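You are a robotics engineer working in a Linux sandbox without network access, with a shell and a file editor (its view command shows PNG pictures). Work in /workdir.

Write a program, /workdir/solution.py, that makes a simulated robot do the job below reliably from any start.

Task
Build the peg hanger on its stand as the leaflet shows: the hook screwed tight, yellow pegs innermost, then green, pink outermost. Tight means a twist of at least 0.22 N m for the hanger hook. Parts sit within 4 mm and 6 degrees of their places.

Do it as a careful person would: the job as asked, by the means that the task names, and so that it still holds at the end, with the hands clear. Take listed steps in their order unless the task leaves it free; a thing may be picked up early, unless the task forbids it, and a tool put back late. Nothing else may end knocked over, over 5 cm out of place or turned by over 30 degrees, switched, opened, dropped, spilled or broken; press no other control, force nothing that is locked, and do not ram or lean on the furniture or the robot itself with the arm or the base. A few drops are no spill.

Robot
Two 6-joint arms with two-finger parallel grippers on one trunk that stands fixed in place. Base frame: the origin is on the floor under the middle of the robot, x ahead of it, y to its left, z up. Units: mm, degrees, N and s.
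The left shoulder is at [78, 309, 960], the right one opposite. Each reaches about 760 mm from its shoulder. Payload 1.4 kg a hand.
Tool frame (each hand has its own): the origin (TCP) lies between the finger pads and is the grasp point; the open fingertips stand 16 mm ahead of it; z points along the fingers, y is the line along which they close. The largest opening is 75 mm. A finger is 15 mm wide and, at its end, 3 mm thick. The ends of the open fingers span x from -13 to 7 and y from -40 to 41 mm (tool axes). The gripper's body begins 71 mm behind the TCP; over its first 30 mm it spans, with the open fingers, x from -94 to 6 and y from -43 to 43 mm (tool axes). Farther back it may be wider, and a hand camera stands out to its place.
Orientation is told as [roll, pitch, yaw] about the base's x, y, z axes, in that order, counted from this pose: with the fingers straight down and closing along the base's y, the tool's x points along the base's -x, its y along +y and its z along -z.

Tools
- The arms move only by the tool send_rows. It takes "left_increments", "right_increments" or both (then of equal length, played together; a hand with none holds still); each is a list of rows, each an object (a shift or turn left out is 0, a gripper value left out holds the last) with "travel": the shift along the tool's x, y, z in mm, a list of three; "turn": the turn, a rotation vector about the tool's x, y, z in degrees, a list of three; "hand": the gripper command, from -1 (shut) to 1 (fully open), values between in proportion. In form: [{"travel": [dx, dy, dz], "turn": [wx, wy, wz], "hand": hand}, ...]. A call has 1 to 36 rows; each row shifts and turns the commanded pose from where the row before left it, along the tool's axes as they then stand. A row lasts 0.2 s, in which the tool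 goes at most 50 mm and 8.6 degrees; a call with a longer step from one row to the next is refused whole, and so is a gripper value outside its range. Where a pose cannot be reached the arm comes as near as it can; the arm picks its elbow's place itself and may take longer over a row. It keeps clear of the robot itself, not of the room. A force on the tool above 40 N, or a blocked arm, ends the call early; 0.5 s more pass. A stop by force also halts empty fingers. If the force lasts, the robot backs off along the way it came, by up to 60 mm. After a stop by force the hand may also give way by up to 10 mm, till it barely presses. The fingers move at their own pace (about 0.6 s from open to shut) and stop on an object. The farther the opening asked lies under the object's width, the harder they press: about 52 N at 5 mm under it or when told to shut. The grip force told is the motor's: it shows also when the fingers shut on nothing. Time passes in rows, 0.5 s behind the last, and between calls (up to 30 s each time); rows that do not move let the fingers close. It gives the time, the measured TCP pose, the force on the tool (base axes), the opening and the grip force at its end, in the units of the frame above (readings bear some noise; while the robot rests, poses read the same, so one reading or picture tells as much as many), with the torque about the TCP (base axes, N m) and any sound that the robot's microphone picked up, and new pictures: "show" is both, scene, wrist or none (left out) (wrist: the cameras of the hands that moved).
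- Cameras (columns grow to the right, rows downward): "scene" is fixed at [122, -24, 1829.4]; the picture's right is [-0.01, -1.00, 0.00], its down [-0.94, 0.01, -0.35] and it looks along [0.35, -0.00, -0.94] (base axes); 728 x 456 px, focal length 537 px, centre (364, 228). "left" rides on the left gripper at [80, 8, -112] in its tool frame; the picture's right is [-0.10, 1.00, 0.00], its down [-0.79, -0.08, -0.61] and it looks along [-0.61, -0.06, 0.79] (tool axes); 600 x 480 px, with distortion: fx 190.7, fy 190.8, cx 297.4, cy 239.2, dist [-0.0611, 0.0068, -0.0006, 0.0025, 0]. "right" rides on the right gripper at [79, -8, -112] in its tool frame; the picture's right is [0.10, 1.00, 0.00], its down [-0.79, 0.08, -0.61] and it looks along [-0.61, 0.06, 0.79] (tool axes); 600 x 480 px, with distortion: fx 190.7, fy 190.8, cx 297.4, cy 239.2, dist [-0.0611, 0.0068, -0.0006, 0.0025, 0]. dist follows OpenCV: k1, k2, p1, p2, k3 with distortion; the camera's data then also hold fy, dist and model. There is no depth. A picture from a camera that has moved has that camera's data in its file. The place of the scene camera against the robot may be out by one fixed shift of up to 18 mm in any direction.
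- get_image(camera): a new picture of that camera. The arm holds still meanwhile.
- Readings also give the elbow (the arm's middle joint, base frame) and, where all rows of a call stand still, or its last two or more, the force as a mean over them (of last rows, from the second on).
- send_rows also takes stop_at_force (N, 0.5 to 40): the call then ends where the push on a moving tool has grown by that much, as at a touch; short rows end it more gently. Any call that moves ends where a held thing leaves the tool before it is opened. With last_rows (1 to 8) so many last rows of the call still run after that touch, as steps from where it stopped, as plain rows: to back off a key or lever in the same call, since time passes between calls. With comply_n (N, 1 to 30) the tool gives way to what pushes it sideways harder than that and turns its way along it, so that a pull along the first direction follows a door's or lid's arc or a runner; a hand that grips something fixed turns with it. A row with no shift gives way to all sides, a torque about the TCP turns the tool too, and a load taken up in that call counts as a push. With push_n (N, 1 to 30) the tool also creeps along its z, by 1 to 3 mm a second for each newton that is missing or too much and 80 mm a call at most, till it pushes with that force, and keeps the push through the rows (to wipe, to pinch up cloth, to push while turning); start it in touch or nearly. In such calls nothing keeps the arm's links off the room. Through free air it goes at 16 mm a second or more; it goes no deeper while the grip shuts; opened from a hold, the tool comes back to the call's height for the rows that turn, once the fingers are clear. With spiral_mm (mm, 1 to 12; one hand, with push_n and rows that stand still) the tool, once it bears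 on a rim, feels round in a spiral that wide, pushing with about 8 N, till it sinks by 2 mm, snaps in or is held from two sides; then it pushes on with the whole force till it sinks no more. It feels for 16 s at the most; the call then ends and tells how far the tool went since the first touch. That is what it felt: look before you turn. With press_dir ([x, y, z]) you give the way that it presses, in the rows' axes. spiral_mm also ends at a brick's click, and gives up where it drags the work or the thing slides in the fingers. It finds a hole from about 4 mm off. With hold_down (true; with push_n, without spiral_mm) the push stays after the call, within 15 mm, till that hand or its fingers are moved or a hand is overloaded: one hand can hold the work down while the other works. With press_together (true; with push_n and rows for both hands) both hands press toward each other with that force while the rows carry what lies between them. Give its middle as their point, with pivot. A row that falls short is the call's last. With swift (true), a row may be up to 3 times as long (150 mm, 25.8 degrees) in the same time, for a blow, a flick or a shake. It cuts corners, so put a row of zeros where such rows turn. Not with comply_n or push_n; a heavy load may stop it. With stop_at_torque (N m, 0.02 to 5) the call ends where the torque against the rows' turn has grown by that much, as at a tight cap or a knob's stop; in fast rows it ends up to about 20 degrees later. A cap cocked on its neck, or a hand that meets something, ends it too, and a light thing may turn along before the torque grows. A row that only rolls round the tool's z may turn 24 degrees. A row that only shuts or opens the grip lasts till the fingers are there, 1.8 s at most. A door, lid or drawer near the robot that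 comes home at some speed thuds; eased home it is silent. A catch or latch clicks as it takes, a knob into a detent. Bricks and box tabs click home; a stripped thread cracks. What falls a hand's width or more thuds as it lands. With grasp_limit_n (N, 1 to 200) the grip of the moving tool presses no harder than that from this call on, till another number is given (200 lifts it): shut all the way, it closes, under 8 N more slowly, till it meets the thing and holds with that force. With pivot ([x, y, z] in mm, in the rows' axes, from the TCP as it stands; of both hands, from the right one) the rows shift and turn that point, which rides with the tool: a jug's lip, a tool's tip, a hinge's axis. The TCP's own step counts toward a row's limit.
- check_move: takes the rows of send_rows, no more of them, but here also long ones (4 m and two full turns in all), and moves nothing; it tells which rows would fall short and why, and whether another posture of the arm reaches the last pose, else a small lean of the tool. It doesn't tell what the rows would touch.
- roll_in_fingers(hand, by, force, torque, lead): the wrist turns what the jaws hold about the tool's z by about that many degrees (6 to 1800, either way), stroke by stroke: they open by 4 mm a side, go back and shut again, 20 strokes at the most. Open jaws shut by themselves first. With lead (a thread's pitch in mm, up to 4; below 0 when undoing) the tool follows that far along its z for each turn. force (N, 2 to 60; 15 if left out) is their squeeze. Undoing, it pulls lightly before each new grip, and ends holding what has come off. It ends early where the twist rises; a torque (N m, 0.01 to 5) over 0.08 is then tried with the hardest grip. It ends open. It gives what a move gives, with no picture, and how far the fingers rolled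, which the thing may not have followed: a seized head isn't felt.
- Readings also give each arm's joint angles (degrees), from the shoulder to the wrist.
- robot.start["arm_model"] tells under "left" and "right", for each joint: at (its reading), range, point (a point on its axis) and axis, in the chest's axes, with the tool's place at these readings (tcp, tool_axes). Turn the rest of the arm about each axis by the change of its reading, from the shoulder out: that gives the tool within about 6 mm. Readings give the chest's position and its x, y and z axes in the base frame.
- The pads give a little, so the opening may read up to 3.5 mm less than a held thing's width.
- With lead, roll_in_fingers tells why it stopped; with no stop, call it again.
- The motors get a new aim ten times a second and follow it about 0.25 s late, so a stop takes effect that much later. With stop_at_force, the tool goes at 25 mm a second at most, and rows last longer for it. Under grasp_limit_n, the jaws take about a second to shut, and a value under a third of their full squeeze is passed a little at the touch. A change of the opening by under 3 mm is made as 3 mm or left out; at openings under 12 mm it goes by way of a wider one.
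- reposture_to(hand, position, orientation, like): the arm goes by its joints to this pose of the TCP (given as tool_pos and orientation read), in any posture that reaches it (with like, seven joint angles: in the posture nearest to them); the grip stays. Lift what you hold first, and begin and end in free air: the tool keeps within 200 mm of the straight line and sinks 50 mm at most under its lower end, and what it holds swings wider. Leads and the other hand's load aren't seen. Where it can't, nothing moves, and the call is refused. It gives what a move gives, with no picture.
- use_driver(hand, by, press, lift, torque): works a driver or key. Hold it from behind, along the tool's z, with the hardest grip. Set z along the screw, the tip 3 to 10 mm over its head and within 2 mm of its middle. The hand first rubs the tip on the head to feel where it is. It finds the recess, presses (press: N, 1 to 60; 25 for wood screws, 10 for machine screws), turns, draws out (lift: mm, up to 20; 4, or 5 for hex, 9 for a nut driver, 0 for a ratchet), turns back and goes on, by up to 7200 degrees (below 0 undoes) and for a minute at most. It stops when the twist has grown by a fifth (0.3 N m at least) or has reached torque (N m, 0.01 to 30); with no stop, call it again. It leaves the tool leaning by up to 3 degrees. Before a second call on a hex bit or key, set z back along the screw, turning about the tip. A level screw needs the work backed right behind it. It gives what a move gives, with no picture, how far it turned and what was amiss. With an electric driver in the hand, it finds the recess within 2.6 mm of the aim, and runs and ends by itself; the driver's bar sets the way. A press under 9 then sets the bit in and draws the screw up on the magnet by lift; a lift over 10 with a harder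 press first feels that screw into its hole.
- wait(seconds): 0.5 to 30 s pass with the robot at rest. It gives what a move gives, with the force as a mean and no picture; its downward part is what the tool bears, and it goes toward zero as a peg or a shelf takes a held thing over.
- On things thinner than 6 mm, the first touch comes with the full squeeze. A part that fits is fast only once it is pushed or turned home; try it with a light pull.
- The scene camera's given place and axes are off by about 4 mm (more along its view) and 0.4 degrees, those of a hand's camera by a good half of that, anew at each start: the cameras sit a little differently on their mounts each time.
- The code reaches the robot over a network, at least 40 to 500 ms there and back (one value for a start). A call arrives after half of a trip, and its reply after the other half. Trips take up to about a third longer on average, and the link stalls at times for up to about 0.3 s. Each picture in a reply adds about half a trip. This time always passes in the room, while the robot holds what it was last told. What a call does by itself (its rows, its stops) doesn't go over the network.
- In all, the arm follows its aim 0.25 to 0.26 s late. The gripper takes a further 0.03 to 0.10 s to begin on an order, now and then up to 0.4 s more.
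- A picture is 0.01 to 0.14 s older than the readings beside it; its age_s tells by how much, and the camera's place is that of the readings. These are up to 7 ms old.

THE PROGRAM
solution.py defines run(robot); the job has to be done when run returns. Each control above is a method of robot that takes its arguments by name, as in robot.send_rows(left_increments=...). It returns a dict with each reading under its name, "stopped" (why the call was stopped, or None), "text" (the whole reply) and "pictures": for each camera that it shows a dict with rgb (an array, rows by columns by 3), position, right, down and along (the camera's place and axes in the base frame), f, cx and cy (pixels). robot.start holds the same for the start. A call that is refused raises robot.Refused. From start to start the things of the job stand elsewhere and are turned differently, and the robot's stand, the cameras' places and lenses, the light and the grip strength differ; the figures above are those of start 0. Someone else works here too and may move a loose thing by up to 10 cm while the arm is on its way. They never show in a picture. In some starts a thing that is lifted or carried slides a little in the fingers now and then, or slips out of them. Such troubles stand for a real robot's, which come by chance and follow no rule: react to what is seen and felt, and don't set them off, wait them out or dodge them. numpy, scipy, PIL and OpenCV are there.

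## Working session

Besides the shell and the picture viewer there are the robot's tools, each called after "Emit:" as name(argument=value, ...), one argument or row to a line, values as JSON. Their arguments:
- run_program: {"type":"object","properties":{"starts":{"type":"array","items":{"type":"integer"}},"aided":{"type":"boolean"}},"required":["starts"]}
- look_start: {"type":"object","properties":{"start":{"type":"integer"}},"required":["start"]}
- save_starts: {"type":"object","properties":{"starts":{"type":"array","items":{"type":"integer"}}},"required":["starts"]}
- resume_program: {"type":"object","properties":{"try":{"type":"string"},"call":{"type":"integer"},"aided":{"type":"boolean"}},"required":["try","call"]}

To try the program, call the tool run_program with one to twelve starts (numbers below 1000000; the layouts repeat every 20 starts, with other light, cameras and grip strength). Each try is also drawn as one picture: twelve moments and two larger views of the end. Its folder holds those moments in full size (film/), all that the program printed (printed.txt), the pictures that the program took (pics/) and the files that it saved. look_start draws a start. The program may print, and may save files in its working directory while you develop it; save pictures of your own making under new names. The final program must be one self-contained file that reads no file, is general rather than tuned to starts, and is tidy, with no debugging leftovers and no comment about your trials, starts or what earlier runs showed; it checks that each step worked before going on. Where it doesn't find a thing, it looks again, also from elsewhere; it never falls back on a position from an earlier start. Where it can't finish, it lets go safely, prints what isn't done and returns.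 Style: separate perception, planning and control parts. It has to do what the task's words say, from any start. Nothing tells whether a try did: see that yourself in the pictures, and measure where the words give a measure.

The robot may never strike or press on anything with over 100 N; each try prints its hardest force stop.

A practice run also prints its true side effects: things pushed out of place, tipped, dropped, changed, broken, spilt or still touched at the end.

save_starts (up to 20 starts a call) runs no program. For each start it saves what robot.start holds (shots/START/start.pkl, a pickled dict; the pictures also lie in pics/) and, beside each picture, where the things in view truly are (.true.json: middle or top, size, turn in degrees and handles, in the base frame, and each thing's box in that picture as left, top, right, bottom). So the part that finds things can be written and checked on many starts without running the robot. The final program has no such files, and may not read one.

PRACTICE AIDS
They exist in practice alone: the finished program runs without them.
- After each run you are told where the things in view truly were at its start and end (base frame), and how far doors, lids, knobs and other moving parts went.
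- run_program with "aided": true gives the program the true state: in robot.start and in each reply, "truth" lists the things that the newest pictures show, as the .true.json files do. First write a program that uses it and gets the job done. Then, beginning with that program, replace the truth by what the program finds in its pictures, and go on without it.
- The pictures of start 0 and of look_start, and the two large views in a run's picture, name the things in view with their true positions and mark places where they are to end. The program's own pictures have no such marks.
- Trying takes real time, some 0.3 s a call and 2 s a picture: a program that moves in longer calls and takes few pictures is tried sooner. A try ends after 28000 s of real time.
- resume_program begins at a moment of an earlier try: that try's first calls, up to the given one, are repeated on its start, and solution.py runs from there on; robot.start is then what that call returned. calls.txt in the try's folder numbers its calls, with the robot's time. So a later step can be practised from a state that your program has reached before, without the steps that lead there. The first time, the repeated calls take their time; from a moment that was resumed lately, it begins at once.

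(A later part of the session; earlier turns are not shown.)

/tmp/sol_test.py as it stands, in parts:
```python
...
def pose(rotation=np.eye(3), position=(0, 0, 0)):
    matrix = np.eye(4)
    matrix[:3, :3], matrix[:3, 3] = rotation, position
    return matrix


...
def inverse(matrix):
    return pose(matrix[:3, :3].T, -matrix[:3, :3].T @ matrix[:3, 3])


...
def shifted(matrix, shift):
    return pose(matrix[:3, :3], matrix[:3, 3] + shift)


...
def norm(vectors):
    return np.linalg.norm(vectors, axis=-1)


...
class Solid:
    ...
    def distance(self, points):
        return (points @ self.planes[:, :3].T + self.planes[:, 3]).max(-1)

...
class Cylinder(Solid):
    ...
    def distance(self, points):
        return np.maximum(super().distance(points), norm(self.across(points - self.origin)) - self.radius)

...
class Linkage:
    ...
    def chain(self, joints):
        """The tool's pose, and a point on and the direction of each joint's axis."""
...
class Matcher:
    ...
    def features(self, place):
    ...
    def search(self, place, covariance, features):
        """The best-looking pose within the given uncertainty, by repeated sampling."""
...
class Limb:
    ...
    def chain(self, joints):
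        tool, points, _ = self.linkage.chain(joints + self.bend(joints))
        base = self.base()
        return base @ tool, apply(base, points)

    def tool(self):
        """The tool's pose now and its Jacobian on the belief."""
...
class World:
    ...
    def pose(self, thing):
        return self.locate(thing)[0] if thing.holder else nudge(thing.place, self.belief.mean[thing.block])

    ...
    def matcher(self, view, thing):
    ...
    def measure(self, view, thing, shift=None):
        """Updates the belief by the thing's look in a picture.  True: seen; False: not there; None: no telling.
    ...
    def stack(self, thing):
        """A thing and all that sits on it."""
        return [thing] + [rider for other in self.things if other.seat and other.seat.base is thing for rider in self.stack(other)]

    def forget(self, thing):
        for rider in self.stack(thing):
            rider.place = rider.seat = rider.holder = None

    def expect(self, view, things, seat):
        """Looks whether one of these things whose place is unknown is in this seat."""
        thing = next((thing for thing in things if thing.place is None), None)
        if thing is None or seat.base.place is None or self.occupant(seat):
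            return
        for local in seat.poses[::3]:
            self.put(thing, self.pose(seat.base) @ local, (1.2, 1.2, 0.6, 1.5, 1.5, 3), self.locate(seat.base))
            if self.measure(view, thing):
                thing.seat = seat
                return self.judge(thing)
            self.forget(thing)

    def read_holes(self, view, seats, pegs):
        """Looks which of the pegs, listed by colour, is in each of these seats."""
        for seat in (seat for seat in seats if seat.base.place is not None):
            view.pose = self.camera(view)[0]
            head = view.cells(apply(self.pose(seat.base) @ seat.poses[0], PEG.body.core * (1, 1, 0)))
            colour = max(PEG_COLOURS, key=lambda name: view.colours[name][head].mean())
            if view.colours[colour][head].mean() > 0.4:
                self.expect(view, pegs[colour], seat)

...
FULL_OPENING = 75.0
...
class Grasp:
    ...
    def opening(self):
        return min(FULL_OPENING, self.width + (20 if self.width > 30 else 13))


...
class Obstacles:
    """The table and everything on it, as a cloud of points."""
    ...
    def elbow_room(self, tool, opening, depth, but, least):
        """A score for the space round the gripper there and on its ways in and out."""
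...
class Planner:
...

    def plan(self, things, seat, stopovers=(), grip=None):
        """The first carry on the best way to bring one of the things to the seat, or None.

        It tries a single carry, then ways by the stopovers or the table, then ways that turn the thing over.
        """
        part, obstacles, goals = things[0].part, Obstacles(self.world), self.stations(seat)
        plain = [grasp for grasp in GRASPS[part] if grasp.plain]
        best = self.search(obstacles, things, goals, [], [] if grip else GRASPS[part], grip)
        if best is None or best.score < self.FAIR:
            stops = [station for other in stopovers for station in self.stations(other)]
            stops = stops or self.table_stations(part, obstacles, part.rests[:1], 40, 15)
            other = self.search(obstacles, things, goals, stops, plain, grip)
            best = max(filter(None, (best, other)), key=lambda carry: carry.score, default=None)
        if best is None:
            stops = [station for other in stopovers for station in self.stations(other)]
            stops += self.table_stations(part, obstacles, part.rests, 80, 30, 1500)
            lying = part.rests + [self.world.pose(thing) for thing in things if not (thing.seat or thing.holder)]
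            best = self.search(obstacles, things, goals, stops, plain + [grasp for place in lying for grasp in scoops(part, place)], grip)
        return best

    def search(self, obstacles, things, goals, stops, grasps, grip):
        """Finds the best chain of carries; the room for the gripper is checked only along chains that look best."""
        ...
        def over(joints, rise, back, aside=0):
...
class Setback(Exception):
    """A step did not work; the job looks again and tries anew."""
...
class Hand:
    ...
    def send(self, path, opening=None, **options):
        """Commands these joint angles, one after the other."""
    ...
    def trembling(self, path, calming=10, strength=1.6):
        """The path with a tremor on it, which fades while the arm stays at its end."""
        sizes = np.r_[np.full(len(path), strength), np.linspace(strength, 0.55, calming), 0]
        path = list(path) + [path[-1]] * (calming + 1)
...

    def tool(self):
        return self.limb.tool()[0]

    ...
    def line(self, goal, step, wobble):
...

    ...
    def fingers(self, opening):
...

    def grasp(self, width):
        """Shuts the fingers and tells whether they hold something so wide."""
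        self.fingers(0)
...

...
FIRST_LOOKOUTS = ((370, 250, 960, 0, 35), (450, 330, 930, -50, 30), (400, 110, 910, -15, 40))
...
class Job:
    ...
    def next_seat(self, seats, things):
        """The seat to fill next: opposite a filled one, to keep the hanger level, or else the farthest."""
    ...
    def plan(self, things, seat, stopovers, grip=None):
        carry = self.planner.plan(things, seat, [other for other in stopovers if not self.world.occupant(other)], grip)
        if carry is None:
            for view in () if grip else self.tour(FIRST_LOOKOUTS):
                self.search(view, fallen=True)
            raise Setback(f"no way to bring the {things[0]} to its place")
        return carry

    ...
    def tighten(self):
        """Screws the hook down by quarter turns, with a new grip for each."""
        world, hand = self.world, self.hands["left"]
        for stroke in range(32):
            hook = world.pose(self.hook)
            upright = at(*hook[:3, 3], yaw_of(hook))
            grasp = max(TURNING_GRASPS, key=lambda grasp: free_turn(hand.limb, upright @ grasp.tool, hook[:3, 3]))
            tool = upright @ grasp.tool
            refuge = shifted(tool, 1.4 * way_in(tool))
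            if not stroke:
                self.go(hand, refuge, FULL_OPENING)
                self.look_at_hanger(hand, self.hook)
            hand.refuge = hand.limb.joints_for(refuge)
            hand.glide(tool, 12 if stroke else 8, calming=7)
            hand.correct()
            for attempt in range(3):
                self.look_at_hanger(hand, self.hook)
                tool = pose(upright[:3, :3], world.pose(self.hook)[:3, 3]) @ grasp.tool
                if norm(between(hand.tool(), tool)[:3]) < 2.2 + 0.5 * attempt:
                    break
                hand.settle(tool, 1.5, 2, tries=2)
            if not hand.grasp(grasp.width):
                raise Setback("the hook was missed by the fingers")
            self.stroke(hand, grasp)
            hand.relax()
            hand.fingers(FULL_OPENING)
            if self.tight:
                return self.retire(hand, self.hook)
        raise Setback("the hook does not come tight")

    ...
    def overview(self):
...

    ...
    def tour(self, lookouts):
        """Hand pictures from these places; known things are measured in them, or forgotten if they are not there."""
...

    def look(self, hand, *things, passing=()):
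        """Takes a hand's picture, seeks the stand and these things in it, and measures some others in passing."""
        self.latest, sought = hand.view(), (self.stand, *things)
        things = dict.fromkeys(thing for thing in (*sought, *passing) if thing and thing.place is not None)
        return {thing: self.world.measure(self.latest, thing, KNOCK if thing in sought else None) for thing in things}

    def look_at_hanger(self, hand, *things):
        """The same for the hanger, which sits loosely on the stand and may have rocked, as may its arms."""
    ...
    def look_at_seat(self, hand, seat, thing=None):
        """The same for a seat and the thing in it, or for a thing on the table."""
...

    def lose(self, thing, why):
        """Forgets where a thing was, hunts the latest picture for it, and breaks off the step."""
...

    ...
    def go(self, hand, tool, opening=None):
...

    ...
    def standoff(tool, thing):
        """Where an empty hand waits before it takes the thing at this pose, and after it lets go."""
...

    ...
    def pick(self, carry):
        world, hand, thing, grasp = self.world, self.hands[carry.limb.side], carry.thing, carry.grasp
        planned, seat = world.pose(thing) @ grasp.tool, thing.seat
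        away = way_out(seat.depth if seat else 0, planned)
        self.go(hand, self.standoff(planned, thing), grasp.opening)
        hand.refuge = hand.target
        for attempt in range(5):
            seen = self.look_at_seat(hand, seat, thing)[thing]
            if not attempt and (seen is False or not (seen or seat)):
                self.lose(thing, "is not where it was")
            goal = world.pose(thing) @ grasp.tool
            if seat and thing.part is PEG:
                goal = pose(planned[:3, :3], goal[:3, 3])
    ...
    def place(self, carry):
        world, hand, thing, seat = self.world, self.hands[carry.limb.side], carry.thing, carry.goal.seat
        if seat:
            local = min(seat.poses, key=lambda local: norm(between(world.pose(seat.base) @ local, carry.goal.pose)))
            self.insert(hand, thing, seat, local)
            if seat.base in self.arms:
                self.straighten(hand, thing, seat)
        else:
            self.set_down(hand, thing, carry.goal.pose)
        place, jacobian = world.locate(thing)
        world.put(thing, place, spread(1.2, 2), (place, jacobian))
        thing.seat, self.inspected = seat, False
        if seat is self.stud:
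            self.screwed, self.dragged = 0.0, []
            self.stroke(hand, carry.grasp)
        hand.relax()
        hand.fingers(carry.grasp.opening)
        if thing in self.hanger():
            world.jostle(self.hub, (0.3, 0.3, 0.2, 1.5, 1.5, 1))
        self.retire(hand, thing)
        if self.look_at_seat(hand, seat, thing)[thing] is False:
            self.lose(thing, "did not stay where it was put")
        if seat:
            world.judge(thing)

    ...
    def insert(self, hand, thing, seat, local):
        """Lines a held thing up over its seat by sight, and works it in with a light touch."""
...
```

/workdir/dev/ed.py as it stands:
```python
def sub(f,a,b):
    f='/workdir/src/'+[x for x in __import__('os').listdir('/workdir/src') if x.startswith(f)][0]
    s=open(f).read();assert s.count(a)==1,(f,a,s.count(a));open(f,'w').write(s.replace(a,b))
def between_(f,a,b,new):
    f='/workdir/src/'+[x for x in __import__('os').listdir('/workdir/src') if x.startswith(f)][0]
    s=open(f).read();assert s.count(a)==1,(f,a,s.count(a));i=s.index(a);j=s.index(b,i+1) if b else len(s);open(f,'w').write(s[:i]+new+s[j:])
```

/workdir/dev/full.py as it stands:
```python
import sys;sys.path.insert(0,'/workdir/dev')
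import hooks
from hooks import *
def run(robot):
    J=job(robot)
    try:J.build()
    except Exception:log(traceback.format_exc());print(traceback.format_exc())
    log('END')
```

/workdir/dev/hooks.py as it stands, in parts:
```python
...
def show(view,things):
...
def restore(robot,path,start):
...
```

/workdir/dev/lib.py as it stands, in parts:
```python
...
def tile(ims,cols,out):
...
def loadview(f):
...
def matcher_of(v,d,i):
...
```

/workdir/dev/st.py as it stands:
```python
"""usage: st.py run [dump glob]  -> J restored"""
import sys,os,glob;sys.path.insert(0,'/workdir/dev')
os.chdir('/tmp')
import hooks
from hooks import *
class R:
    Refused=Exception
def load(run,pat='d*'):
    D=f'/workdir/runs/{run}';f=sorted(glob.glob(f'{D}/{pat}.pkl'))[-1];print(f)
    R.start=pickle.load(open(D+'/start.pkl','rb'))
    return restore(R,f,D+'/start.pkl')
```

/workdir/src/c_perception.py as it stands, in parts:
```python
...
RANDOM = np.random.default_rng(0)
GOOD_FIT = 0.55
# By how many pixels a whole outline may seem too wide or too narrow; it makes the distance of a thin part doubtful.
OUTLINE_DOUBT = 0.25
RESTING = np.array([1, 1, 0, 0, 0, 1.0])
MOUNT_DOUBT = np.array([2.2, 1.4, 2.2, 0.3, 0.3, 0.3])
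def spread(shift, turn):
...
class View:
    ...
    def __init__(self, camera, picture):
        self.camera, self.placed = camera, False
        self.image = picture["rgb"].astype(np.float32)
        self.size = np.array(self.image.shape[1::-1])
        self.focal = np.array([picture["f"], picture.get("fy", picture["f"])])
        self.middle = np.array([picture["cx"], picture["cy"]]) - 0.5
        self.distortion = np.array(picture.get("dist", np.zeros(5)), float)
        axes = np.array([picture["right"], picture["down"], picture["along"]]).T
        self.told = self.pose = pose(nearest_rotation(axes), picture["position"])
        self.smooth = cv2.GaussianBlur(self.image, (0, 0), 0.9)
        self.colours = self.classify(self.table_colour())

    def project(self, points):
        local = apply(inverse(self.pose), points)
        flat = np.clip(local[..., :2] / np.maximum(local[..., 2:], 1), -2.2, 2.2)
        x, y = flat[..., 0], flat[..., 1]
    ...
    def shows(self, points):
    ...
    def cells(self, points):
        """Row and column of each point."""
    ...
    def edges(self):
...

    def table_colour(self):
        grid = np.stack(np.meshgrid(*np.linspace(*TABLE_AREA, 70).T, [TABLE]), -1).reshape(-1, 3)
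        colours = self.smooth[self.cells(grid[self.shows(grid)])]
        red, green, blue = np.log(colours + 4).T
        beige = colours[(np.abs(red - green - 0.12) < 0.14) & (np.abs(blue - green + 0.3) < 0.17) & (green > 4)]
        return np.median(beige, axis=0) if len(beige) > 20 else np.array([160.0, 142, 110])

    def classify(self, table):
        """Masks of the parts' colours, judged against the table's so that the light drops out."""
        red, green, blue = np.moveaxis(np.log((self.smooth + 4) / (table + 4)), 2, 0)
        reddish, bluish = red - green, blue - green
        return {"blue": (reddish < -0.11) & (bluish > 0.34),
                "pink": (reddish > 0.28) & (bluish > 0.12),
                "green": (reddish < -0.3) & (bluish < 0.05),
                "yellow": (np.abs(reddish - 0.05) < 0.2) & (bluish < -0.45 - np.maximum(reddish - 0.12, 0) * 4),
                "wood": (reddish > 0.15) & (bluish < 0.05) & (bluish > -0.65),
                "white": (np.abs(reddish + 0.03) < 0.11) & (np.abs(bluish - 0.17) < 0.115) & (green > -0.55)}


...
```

View /workdir/v/a.png

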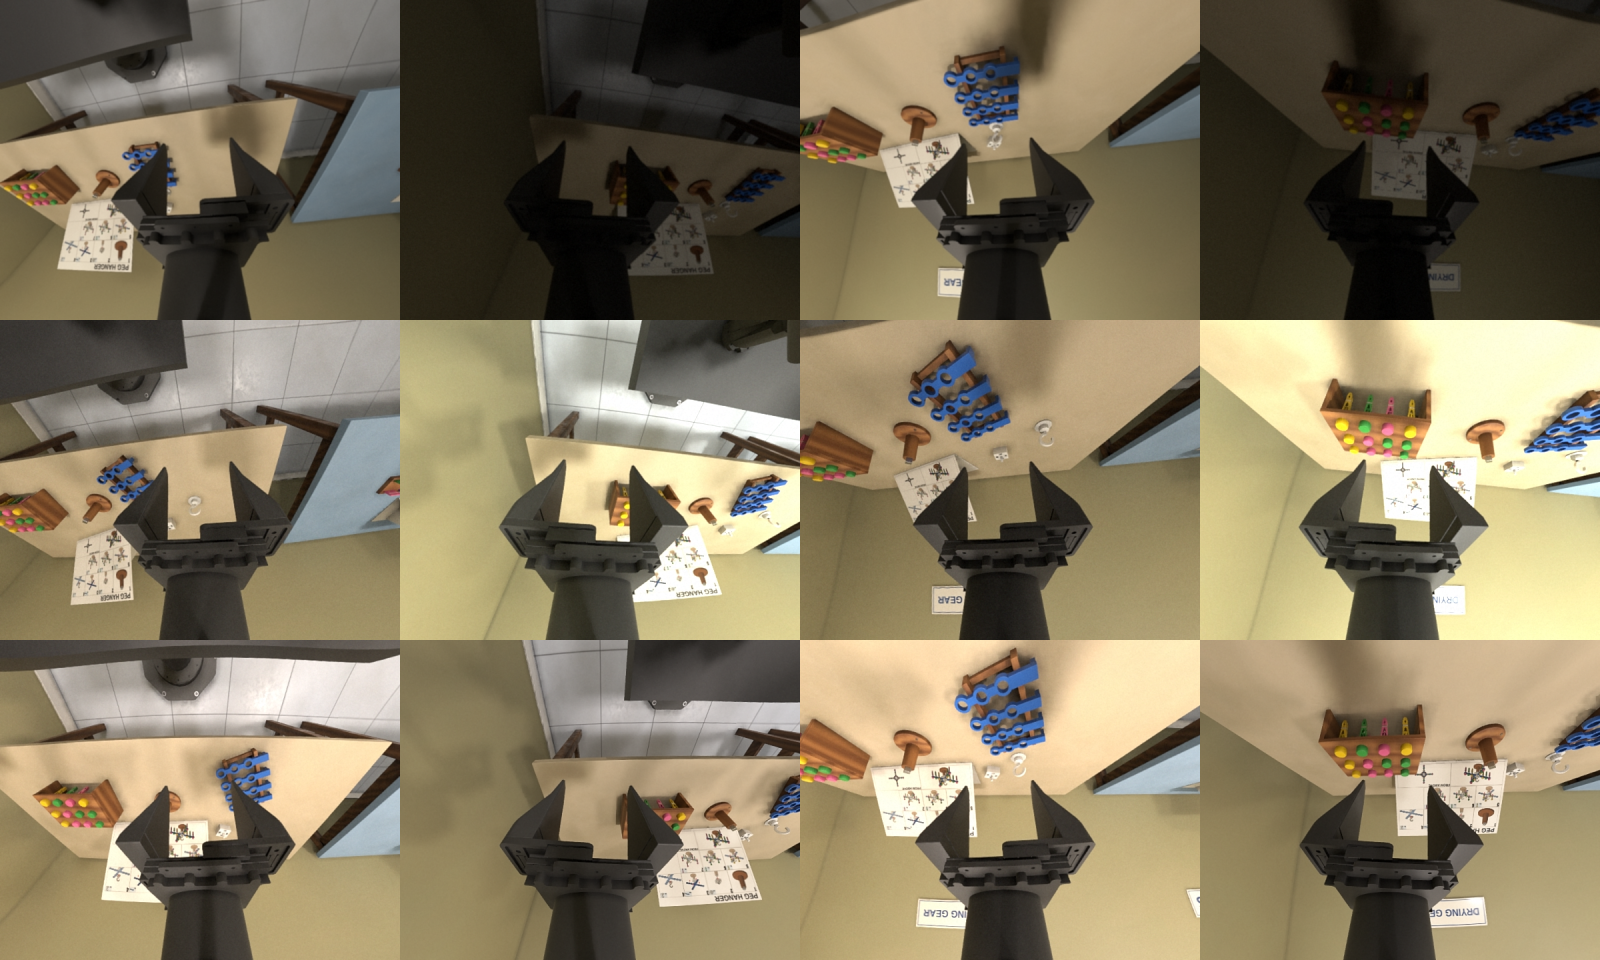

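```bash
cd /workdir && cat > dev/n9.py <<'E'
"""refits the right camera's views of 122 (and others) and prints mean qualities"""
import sys,glob;sys.path.insert(0,'/workdir/dev')
from lib import *
for D,cam in (('033_start122','right'),('033_start122','left'),('030_start94','right'),('033_start127','right')):
    Q={};n=0
    for f in sorted(glob.glob(f'/workdir/runs/{D}/v*.pkl'))[:330]:
        if pickle.load(open(f,'rb'))['camera']!=cam:continue
        n+=1
        if n%2 and n>8:continue
        v,d=loadview(f)
        for i,(name,col,M,h,u) in enumerate(d['things']):
            if not u or name in('rails','leaflet') or norm(M[:3,3]-v.pose[:3,3])>330:continue
            fit=matcher_of(v,d,i).fit(M,np.diag(spread(1,1)**2))
            if fit and fit.seen>.45:Q.setdefault(name+'*'*h,[]).append(fit.quality)
        if n>90:break
    print(D,cam,{k:(len(q),*np.percentile(q,[15,50]).round(2).tolist()) for k,q in sorted(Q.items())})
E
python3 dev/n9.py; python3 - <<'E'
import sys;sys.path.insert(0,'dev')
from ed import *
sub('c_','''        self.smooth = cv2.GaussianBlur(self.image, (0, 0), 0.9)
        self.colours = self.classify(self.table_colour())
''','''        self.smooth = cv2.GaussianBlur(self.image, (0, 0), 0.9)
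        table = self.table_colours()
        gain = max(1.0, float(LIT_TABLE / np.percentile(table[:, 1], 90)))
        self.image, self.smooth = gain * self.image, gain * self.smooth
        self.colours = self.classify(gain * np.median(table, axis=0))
''')
between_('c_','    def table_colour(self):','    def classify','''    def table_colours(self):
        """Samples of the bare table's colour, without its deepest shadows."""
        grid = np.stack(np.meshgrid(*np.linspace(*TABLE_AREA, 70).T, [TABLE]), -1).reshape(-1, 3)
        colours = self.smooth[self.cells(grid[self.shows(grid)])]
        red, green, blue = np.log(colours + 4).T
        beige = (np.abs(red - green - 0.12) < 0.14) & (np.abs(blue - green + 0.3) < 0.17) & (green > 3)
        if beige.sum() < 20:
            return np.array([[170.0, 150, 117]])
        return colours[beige & (green > np.percentile(green[beige], 90) - 1.1)]

''')
sub('c_','''GOOD_FIT = 0.55
''','''GOOD_FIT = 0.55
# A picture in which the table is darker than this is brightened.
LIT_TABLE = 150.0
''')
E
python3 dev/n9.py
```

```text
033_start122 right {'arm': (63, 0.58, 0.71), 'arm*': (5, 0.63, 0.72), 'hook': (5, 0.42, 0.44), 'hub': (5, 0.61, 0.8), 'peg': (35, 0.25, 0.39), 'peg*': (3, 0.43, 0.5), 'rack': (1, 0.46, 0.46), 'stand': (15, 0.62, 0.79)}
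033_start122 left {'arm': (76, 0.76, 0.82), 'arm*': (8, 0.74, 0.84), 'hook': (15, 0.65, 0.68), 'hook*': (4, 0.64, 0.66), 'hub': (11, 0.71, 0.8), 'hub*': (4, 0.81, 0.83), 'stand': (18, 0.75, 0.8)}
030_start94 right {'arm': (77, 0.77, 0.84), 'arm*': (7, 0.81, 0.87), 'hub': (7, 0.68, 0.76), 'peg': (14, 0.75, 0.8), 'peg*': (19, 0.67, 0.74), 'rack': (11, 0.84, 0.91), 'stand': (13, 0.85, 0.86)}
033_start127 right {'arm': (77, 0.77, 0.85), 'arm*': (8, 0.79, 0.83), 'hub': (6, 0.75, 0.87), 'peg': (17, 0.71, 0.77), 'peg*': (18, 0.71, 0.76), 'rack': (11, 0.74, 0.76), 'stand': (14, 0.81, 0.89)}
033_start122 right {'arm': (63, 0.67, 0.76), 'arm*': (5, 0.72, 0.78), 'hook': (5, 0.5, 0.53), 'hub': (5, 0.63, 0.82), 'peg': (35, 0.61, 0.71), 'peg*': (3, 0.53, 0.58), 'rack': (1, 0.69, 0.69), 'stand': (15, 0.75, 0.83)}
033_start122 left {'arm': (76, 0.76, 0.81), 'arm*': (8, 0.75, 0.84), 'hook': (15, 0.65, 0.68), 'hook*': (4, 0.66, 0.66), 'hub': (11, 0.7, 0.8), 'hub*': (4, 0.81, 0.83), 'stand': (18, 0.74, 0.79)}
030_start94 right {'arm': (77, 0.77, 0.85), 'arm*': (7, 0.81, 0.87), 'hub': (7, 0.68, 0.76), 'peg': (14, 0.75, 0.8), 'peg*': (19, 0.67, 0.74), 'rack': (11, 0.84, 0.91), 'stand': (13, 0.84, 0.86)}
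033_start127 right {'arm': (77, 0.77, 0.85), 'arm*': (7, 0.81, 0.85), 'hub': (6, 0.74, 0.89), 'peg': (17, 0.73, 0.76), 'peg*': (18, 0.71, 0.75), 'rack': (11, 0.73, 0.8), 'stand': (14, 0.81, 0.88)}
```

```bash
cd /workdir && cat > dev/n10.py <<'E'
import sys,glob;sys.path.insert(0,'/workdir/dev')
from lib import *
ims=[];fs=[]
for f in sorted(glob.glob('/workdir/runs/033_start122/v*.pkl')):
    d=pickle.load(open(f,'rb'))
    if d['camera']=='right' and any(h and n=='peg' for n,c,M,h,u in d['things']):fs.append(f)
print(len(fs))
C=dict(blue=(0,0,255),pink=(255,0,255),green=(0,255,0),yellow=(255,255,0),wood=(140,70,0),white=(255,255,255))
for f in ['/workdir/runs/033_start122/v048.pkl',fs[0],fs[3]]:
    v,d=loadview(f);im=np.clip(v.image,0,255).astype(np.uint8);m=im//3
    for k,c in C.items():m[v.colours[k]]=c
    e=im.copy();e[v.edges.distance.min(0)==0]=(255,0,0)
    ims+=[cv2.resize(x[::-1,::-1][130:400,150:450],None,fx=1.75,fy=1.75,interpolation=cv2.INTER_NEAREST) for x in(im,m,e)]
tile(ims,3,'/workdir/v/a.png')
E
python3 dev/n10.py
```

```text
19
```

View /workdir/v/a.png

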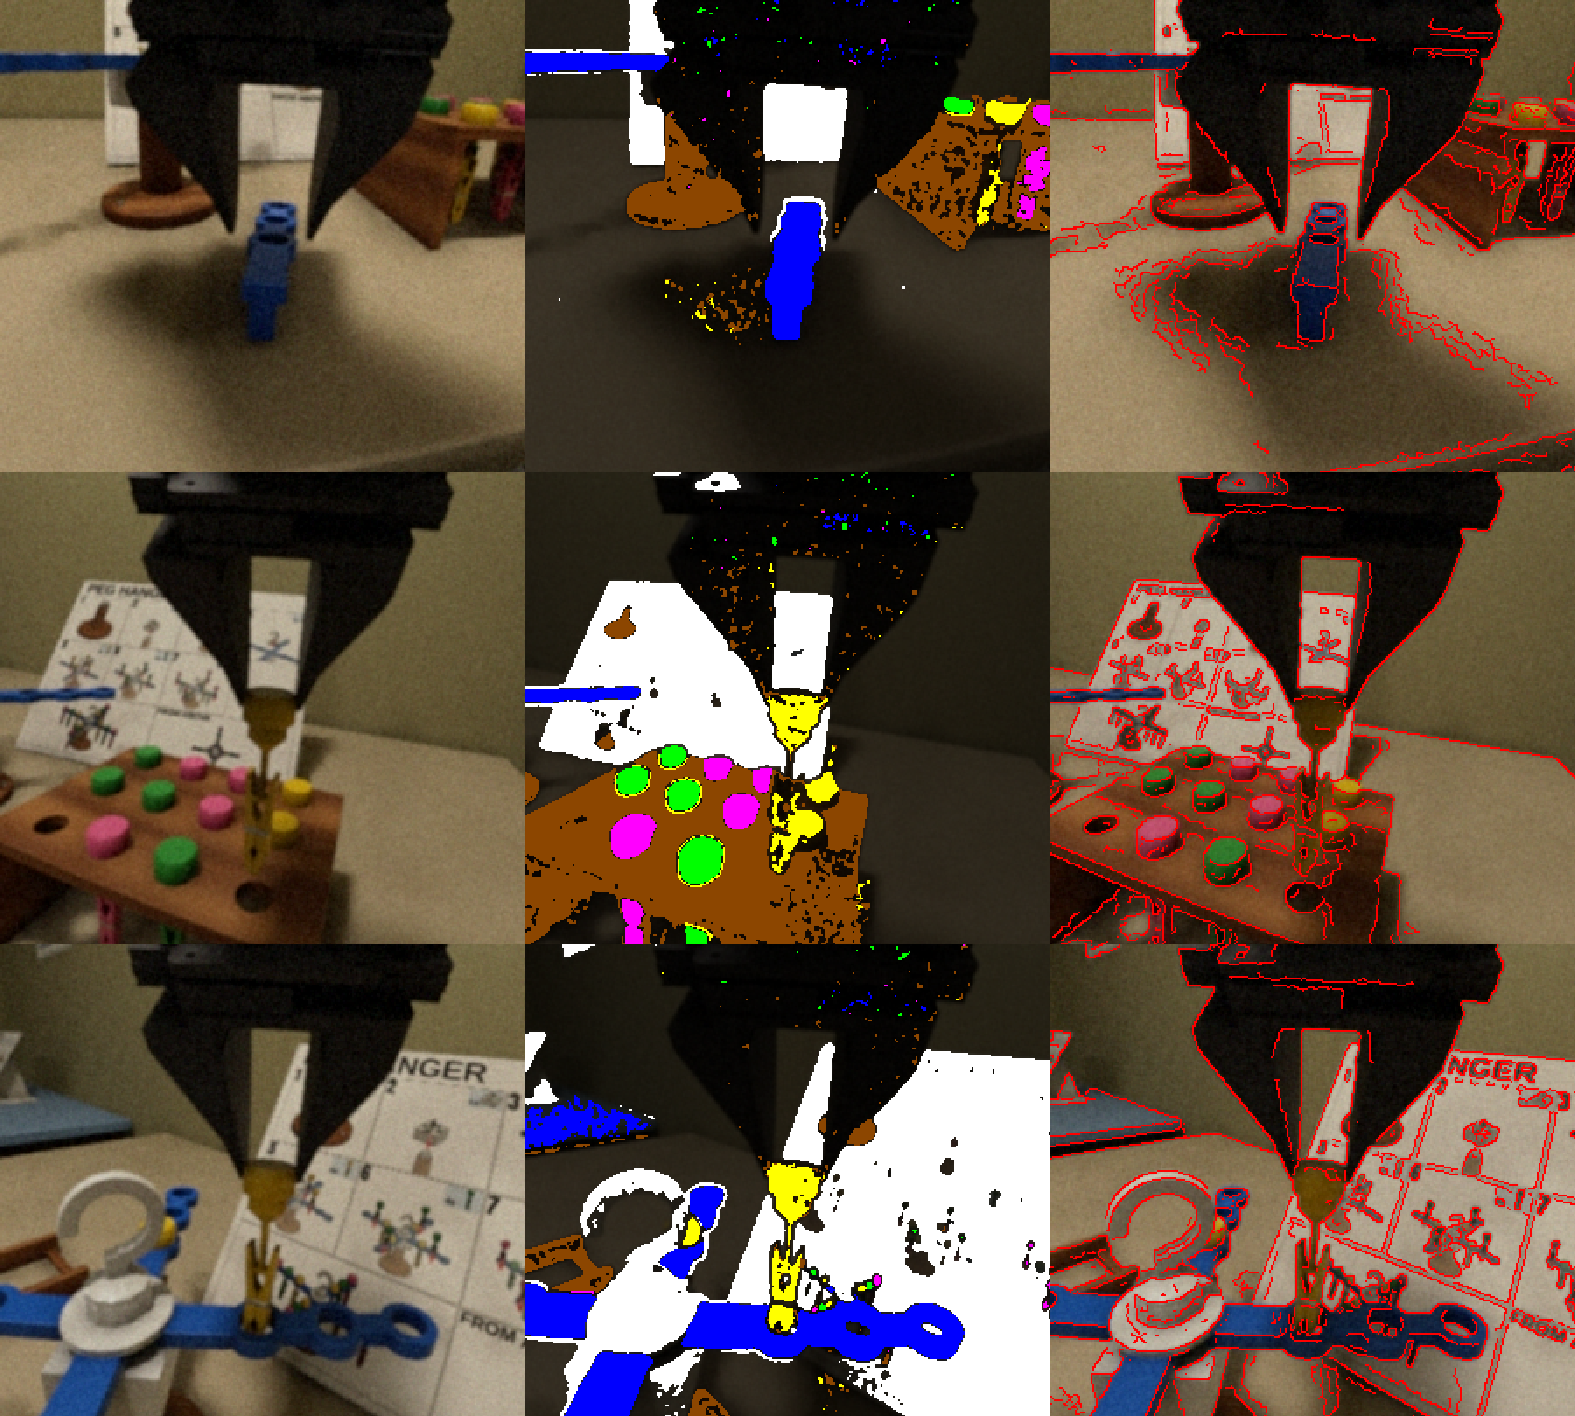

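```bash
cd /workdir && cat > solution.py <<'E'
import sys;sys.path.insert(0,'/workdir/dev')
import hooks
from hooks import *
def run(robot):
    D='/workdir/runs/033_start118/'
    J=restore(robot,D+'d0176_put_the_arms_into_the_hub_7.pkl',D+'start.pkl');W=J.world
    seat=J.next_seat(J.sockets,J.arms);carry=J.plan([a for a in J.arms if not a.seat],seat,());hand=J.hands['right'];thing,grasp=carry.thing,carry.grasp
    planned=W.pose(thing)@grasp.tool
    J.go(hand,J.standoff(planned,thing),grasp.opening)
    print(J.look_at_seat(hand,None,thing)[thing]);goal=shifted(W.pose(thing)@grasp.tool,5*Z);A=W.pose(thing)
    path=hand.line(goal,8,0);hand.target=path[-1];path=hand.trembling(path,10)
    for k in range(0,len(path),2):
        hand.send(path[k:k+2]);r=robot.get_image(camera='right');L=inverse(A)@hand.tool();C=inverse(A)@hand.limb.chain(path[min(k+1,len(path)-1)])[0]
        print(k,L[:3,3],C[:3,3],[t for t in r['truth'] if 'arm' in t['name'] and t['middle'][2]<800] if 'truth' in r else '')
E
sed -n 182p runs/033_start118/calls.txt
```

```text
182 463.4 s send_rows
```

Emit:
resume_program(
  try="033_start118",
  call=176,
  aided=true,
)

```text
start 118: the program crashed; ended at 462 s after 9 calls; force stops 0; side effects: none; picture: runs/039_start118/film.png
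truly, at the start (base frame, mm): hanger hub middle [626.0, 252.0, 765.0], turned -76.0 degrees; hanger arm middle [393.0, 287.0, 761.0], turned -108.0 degrees; hanger arm middle [440.0, 271.0, 761.0], turned -108.0 degrees; hanger arm middle [488.0, 255.0, 761.0], turned -108.0 degrees; hanger arm middle [535.0, 240.0, 761.0], turned -108.0 degrees; hanging peg middle [510.0, -369.0, 797.0], turned -90.0 degrees; hanging peg middle [460.0, -231.0, 797.0], turned -90.0 degrees; hanging peg middle [460.0, -369.0, 797.0], turned -90.0 degrees; hanging peg middle [560.0, -369.0, 797.0], turned -90.0 degrees; hanging peg middle [460.0, -323.0, 797.0], turned -90.0 degrees; hanging peg middle [510.0, -277.0, 797.0], turned -90.0 degrees; hanging peg middle [560.0, -231.0, 797.0], turned -90.0 degrees; hanging peg middle [510.0, -231.0, 797.0], turned -90.0 degrees; hanging peg middle [560.0, -277.0, 797.0], turned -90.0 degrees; hanging peg middle [560.0, -323.0, 797.0], turned -90.0 degrees; hanging peg middle [460.0, -277.0, 797.0], turned -90.0 degrees
truly, at the end (base frame, mm): hanger hub middle [535.0, 0.0, 851.0], turned -135.0 degrees; hanger arm middle [597.0, -62.0, 846.0], turned -45.0 degrees; hanger arm middle [597.0, 62.0, 846.0], turned 45.0 degrees; hanger arm middle [403.0, -2.0, 746.0], turned 135.0 degrees; hanger arm middle [473.0, 62.0, 846.0], turned 135.0 degrees; hanging peg middle [510.0, -369.0, 797.0], turned -90.0 degrees; hanging peg middle [460.0, -231.0, 797.0], turned -90.0 degrees; hanging peg middle [460.0, -369.0, 797.0], turned -90.0 degrees; hanging peg middle [560.0, -369.0, 797.0], turned -90.0 degrees; hanging peg middle [460.0, -323.0, 797.0], turned -90.0 degrees; hanging peg middle [510.0, -277.0, 797.0], turned -90.0 degrees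; hanging peg middle [560.0, -231.0, 797.0], turned -90.0 degrees; hanging peg middle [510.0, -231.0, 797.0], turned -90.0 degrees; hanging peg middle [560.0, -277.0, 797.0], turned -90.0 degrees; hanging peg middle [560.0, -323.0, 797.0], turned -90.0 degrees; hanging peg middle [460.0, -277.0, 797.0], turned -90.0 degrees
True
Traceback (most recent call last):
  File "solution.py", line 14, in run
    print(k,L[:3,3],C[:3,3],[t for t in r['truth'] if 'arm' in t['name'] and t['middle'][2]<800] if 'truth' in r else '')
                                                                             ~^^^^^^^^^^
KeyError: 'middle'
```

```bash
cd /workdir && python3 - <<'E'
s=open('solution.py').read()
s=s.replace("[t for t in r['truth'] if 'arm' in t['name'] and t['middle'][2]<800] if 'truth' in r else ''","[t for t in r['truth'] if 'arm' in t['name']][2:3]")
s=s.replace("    path=hand.line","    print(carry.grasp.tool[:3,3],carry.grasp.tool[:3,2],A[:3,3],[t for t in robot.get_image(camera='scene')['truth'] if 'arm' in t['name']])\n    path=hand.line")
s=s.replace("range(0,len(path),2)","range(0,10,2)")
open('solution.py','w').write(s)
E
```

```text
(no output)
```

Emit:
resume_program(
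  try="033_start118",
  call=176,
  aided=true,
)

```text
start 118: the program ran to its end; ended at 466 s after 18 calls; force stops 0; side effects: none; picture: runs/040_start118/film.png
truly, at the start (base frame, mm): hanger hub middle [626.0, 252.0, 765.0], turned -76.0 degrees; hanger arm middle [393.0, 287.0, 761.0], turned -108.0 degrees; hanger arm middle [440.0, 271.0, 761.0], turned -108.0 degrees; hanger arm middle [488.0, 255.0, 761.0], turned -108.0 degrees; hanger arm middle [535.0, 240.0, 761.0], turned -108.0 degrees; hanging peg middle [510.0, -369.0, 797.0], turned -90.0 degrees; hanging peg middle [460.0, -231.0, 797.0], turned -90.0 degrees; hanging peg middle [460.0, -369.0, 797.0], turned -90.0 degrees; hanging peg middle [560.0, -369.0, 797.0], turned -90.0 degrees; hanging peg middle [460.0, -323.0, 797.0], turned -90.0 degrees; hanging peg middle [510.0, -277.0, 797.0], turned -90.0 degrees; hanging peg middle [560.0, -231.0, 797.0], turned -90.0 degrees; hanging peg middle [510.0, -231.0, 797.0], turned -90.0 degrees; hanging peg middle [560.0, -277.0, 797.0], turned -90.0 degrees; hanging peg middle [560.0, -323.0, 797.0], turned -90.0 degrees; hanging peg middle [460.0, -277.0, 797.0], turned -90.0 degrees
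truly, at the end (base frame, mm): hanger hub middle [535.0, 0.0, 851.0], turned -135.0 degrees; hanger arm middle [597.0, -62.0, 846.0], turned -45.0 degrees; hanger arm middle [597.0, 62.0, 846.0], turned 45.0 degrees; hanger arm middle [403.0, -2.0, 746.0], turned 135.0 degrees; hanger arm middle [473.0, 62.0, 846.0], turned 135.0 degrees; hanging peg middle [510.0, -369.0, 797.0], turned -90.0 degrees; hanging peg middle [460.0, -231.0, 797.0], turned -90.0 degrees; hanging peg middle [460.0, -369.0, 797.0], turned -90.0 degrees; hanging peg middle [560.0, -369.0, 797.0], turned -90.0 degrees; hanging peg middle [460.0, -323.0, 797.0], turned -90.0 degrees; hanging peg middle [510.0, -277.0, 797.0], turned -90.0 degrees; hanging peg middle [560.0, -231.0, 797.0], turned -90.0 degrees; hanging peg middle [510.0, -231.0, 797.0], turned -90.0 degrees; hanging peg middle [560.0, -277.0, 797.0], turned -90.0 degrees; hanging peg middle [560.0, -323.0, 797.0], turned -90.0 degrees; hanging peg middle [460.0, -277.0, 797.0], turned -90.0 degrees
True
[-39.03  -0.    -0.33] [-0.42  0.   -0.91] [399.27  -1.14 761.28] [{'name': 'hanger arm', 'centre': [597.0, -62.0, 846.0], 'size': [150.0, 30.0, 30.0], 'yaw': -45.0, 'tilt': 2, 'foot_top_z': [828.0, 864.0]}, {'name': 'hanger arm', 'centre': [597.0, 62.0, 846.0], 'size': [150.0, 30.0, 30.0], 'yaw': 45.0, 'tilt': 2, 'foot_top_z': [828.0, 864.0]}, {'name': 'hanger arm', 'centre': [403.0, -2.0, 746.0], 'size': [150.0, 30.0, 30.0], 'yaw': 135.0, 'tilt': 8, 'foot_top_z': [720.0, 771.0]}, {'name': 'hanger arm', 'centre': [473.0, 62.0, 846.0], 'size': [150.0, 30.0, 30.0], 'yaw': 135.0, 'tilt': 2, 'foot_top_z': [828.0, 864.0]}]
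0 [-40.69   1.65  27.39] [-43.5    3.08  32.23] [{'name': 'hanger arm', 'centre': [403.0, -2.0, 746.0], 'size': [150.0, 30.0, 30.0], 'yaw': 135.0, 'tilt': 8, 'foot_top_z': [720.0, 771.0]}]
2 [-40.67  -0.99  16.4 ] [-45.87   3.18  19.32] [{'name': 'hanger arm', 'centre': [403.0, -2.0, 746.0], 'size': [150.0, 30.0, 30.0], 'yaw': 135.0, 'tilt': 8, 'foot_top_z': [720.0, 771.0]}]
4 [-42.79   3.64   5.5 ] [-46.74   3.21  14.59] [{'name': 'hanger arm', 'centre': [403.0, -2.0, 746.0], 'size': [150.0, 30.0, 30.0], 'yaw': 135.0, 'tilt': 8, 'foot_top_z': [720.0, 771.0]}]
6 [-42.23   3.37   5.19] [-46.23   2.97  13.87] [{'name': 'hanger arm', 'centre': [403.0, -2.0, 746.0], 'size': [150.0, 30.0, 30.0], 'yaw': 135.0, 'tilt': 8, 'foot_top_z': [720.0, 771.0]}]
8 [-42.14   1.82   5.54] [-45.2    2.5   12.42] [{'name': 'hanger arm', 'centre': [403.0, -2.0, 746.0], 'size': [150.0, 30.0, 30.0], 'yaw': 135.0, 'tilt': 8, 'foot_top_z': [720.0, 771.0]}]
```

```bash
cd /workdir && python3 - <<'E'
import sys;sys.path.insert(0,'dev')
from ed import *
sub('e_','''    def plan(self, things, seat, stopovers=(), grip=None):''','''    def opening(self, thing, grasp):
        """How far to open the fingers round a thing: wide where it stands free, since a touch may tip it over."""
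        tool, obstacles = self.world.pose(thing) @ grasp.tool, Obstacles(self.world)
        needed, ample = (obstacles.elbow_room(tool, grasp.opening + more, 0, thing, 0) for more in (0, 26))
        return grasp.opening if thing.seat or ample <= needed - 0.1 else min(FULL_OPENING, grasp.opening + 16)

    def plan(self, things, seat, stopovers=(), grip=None):''')
sub('g_','self.go(hand, self.standoff(planned, thing), grasp.opening)','self.go(hand, self.standoff(planned, thing), self.planner.opening(thing, grasp))')
sub('g_','hand.fingers(carry.grasp.opening)','hand.fingers(self.planner.opening(thing, carry.grasp))')
sub('g_','''            for view in () if grip else self.tour(FIRST_LOOKOUTS):
                self.search(view, fallen=True)
''','''            if not grip:
                self.seek_anew(things)
''')
sub('g_','''    def look(self, hand, *things, passing=()):''','''    def seek_anew(self, things):
        """Looks over the whole table again, and trusts nothing that was seen of those things that lie loose."""
        for thing in things:
            if not thing.seat:
                self.world.forget(thing)
        for view in itertools.chain([self.overview()], self.tour(FIRST_LOOKOUTS)):
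            self.search(view, fallen=True)

    def look(self, hand, *things, passing=()):''')
sub('d_','''    def expect(self, view, things, seat):
        """Looks whether one of these things whose place is unknown is in this seat."""''','''    def expect(self, view, things, seat, in_sight=0.4):
        """Looks whether one of these things whose place is unknown is in this seat, if so much of it would show."""''')
sub('d_','''            if self.measure(view, thing):
                thing.seat = seat''','''            if self.matcher(view, thing).features(self.pose(thing)).seen > in_sight and self.measure(view, thing):
                thing.seat = seat''')
sub('d_','self.expect(view, pegs[colour], seat)','self.expect(view, pegs[colour], seat, 0)')
sub('g_','''            for attempt in range(3):
                self.look_at_hanger(hand, self.hook)
                tool''','''            for attempt in range(3):
                seen = self.look_at_hanger(hand, self.hook)[self.hook]
                tool''')
sub('g_','''            if not hand.grasp(grasp.width):
                raise Setback("the hook was missed by the fingers")''','''            if not hand.grasp(grasp.width):
                if seen is False and self.screwed < 360:
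                    self.screwed = 0.0
                    self.lose(self.hook, "has come off the hub")
                raise Setback("the hook was missed by the fingers")''')
E
cat > dev/n11.py <<'E'
from st import *
for run,pat in (('033_start118','d0176*'),('033_start118','d0023*'),('033_start118','d0115*')):
    J=load(run,pat);W=J.world
    for things,seat in (([J.hub],J.tenon),([a for a in J.arms if not a.seat],J.next_seat(J.sockets,J.arms) if J.hub.seat else None)):
        if seat is None or things[0].seat:continue
        c=J.plan(things,seat,());t=time.time();print(c.thing,c.grasp.opening,J.planner.opening(c.thing,c.grasp),time.time()-t)
E
python3 dev/n11.py; python3 dev/build.py /tmp/sol_test.py; cp dev/full.py solution.py
```

```text
/workdir/runs/033_start118/d0176_put_the_arms_into_the_hub_7.pkl
blue arm 32.7 48.7 0.013859033584594727
/workdir/runs/033_start118/d0023_put_the_hub_on_the_stand_1.pkl
white hub 72 75.0 0.010973930358886719
/workdir/runs/033_start118/d0115_put_the_arms_into_the_hub_4.pkl
blue arm 42.8 42.8 0.013777971267700195
/tmp/sol_test.py 2408 lines; longest 139
```

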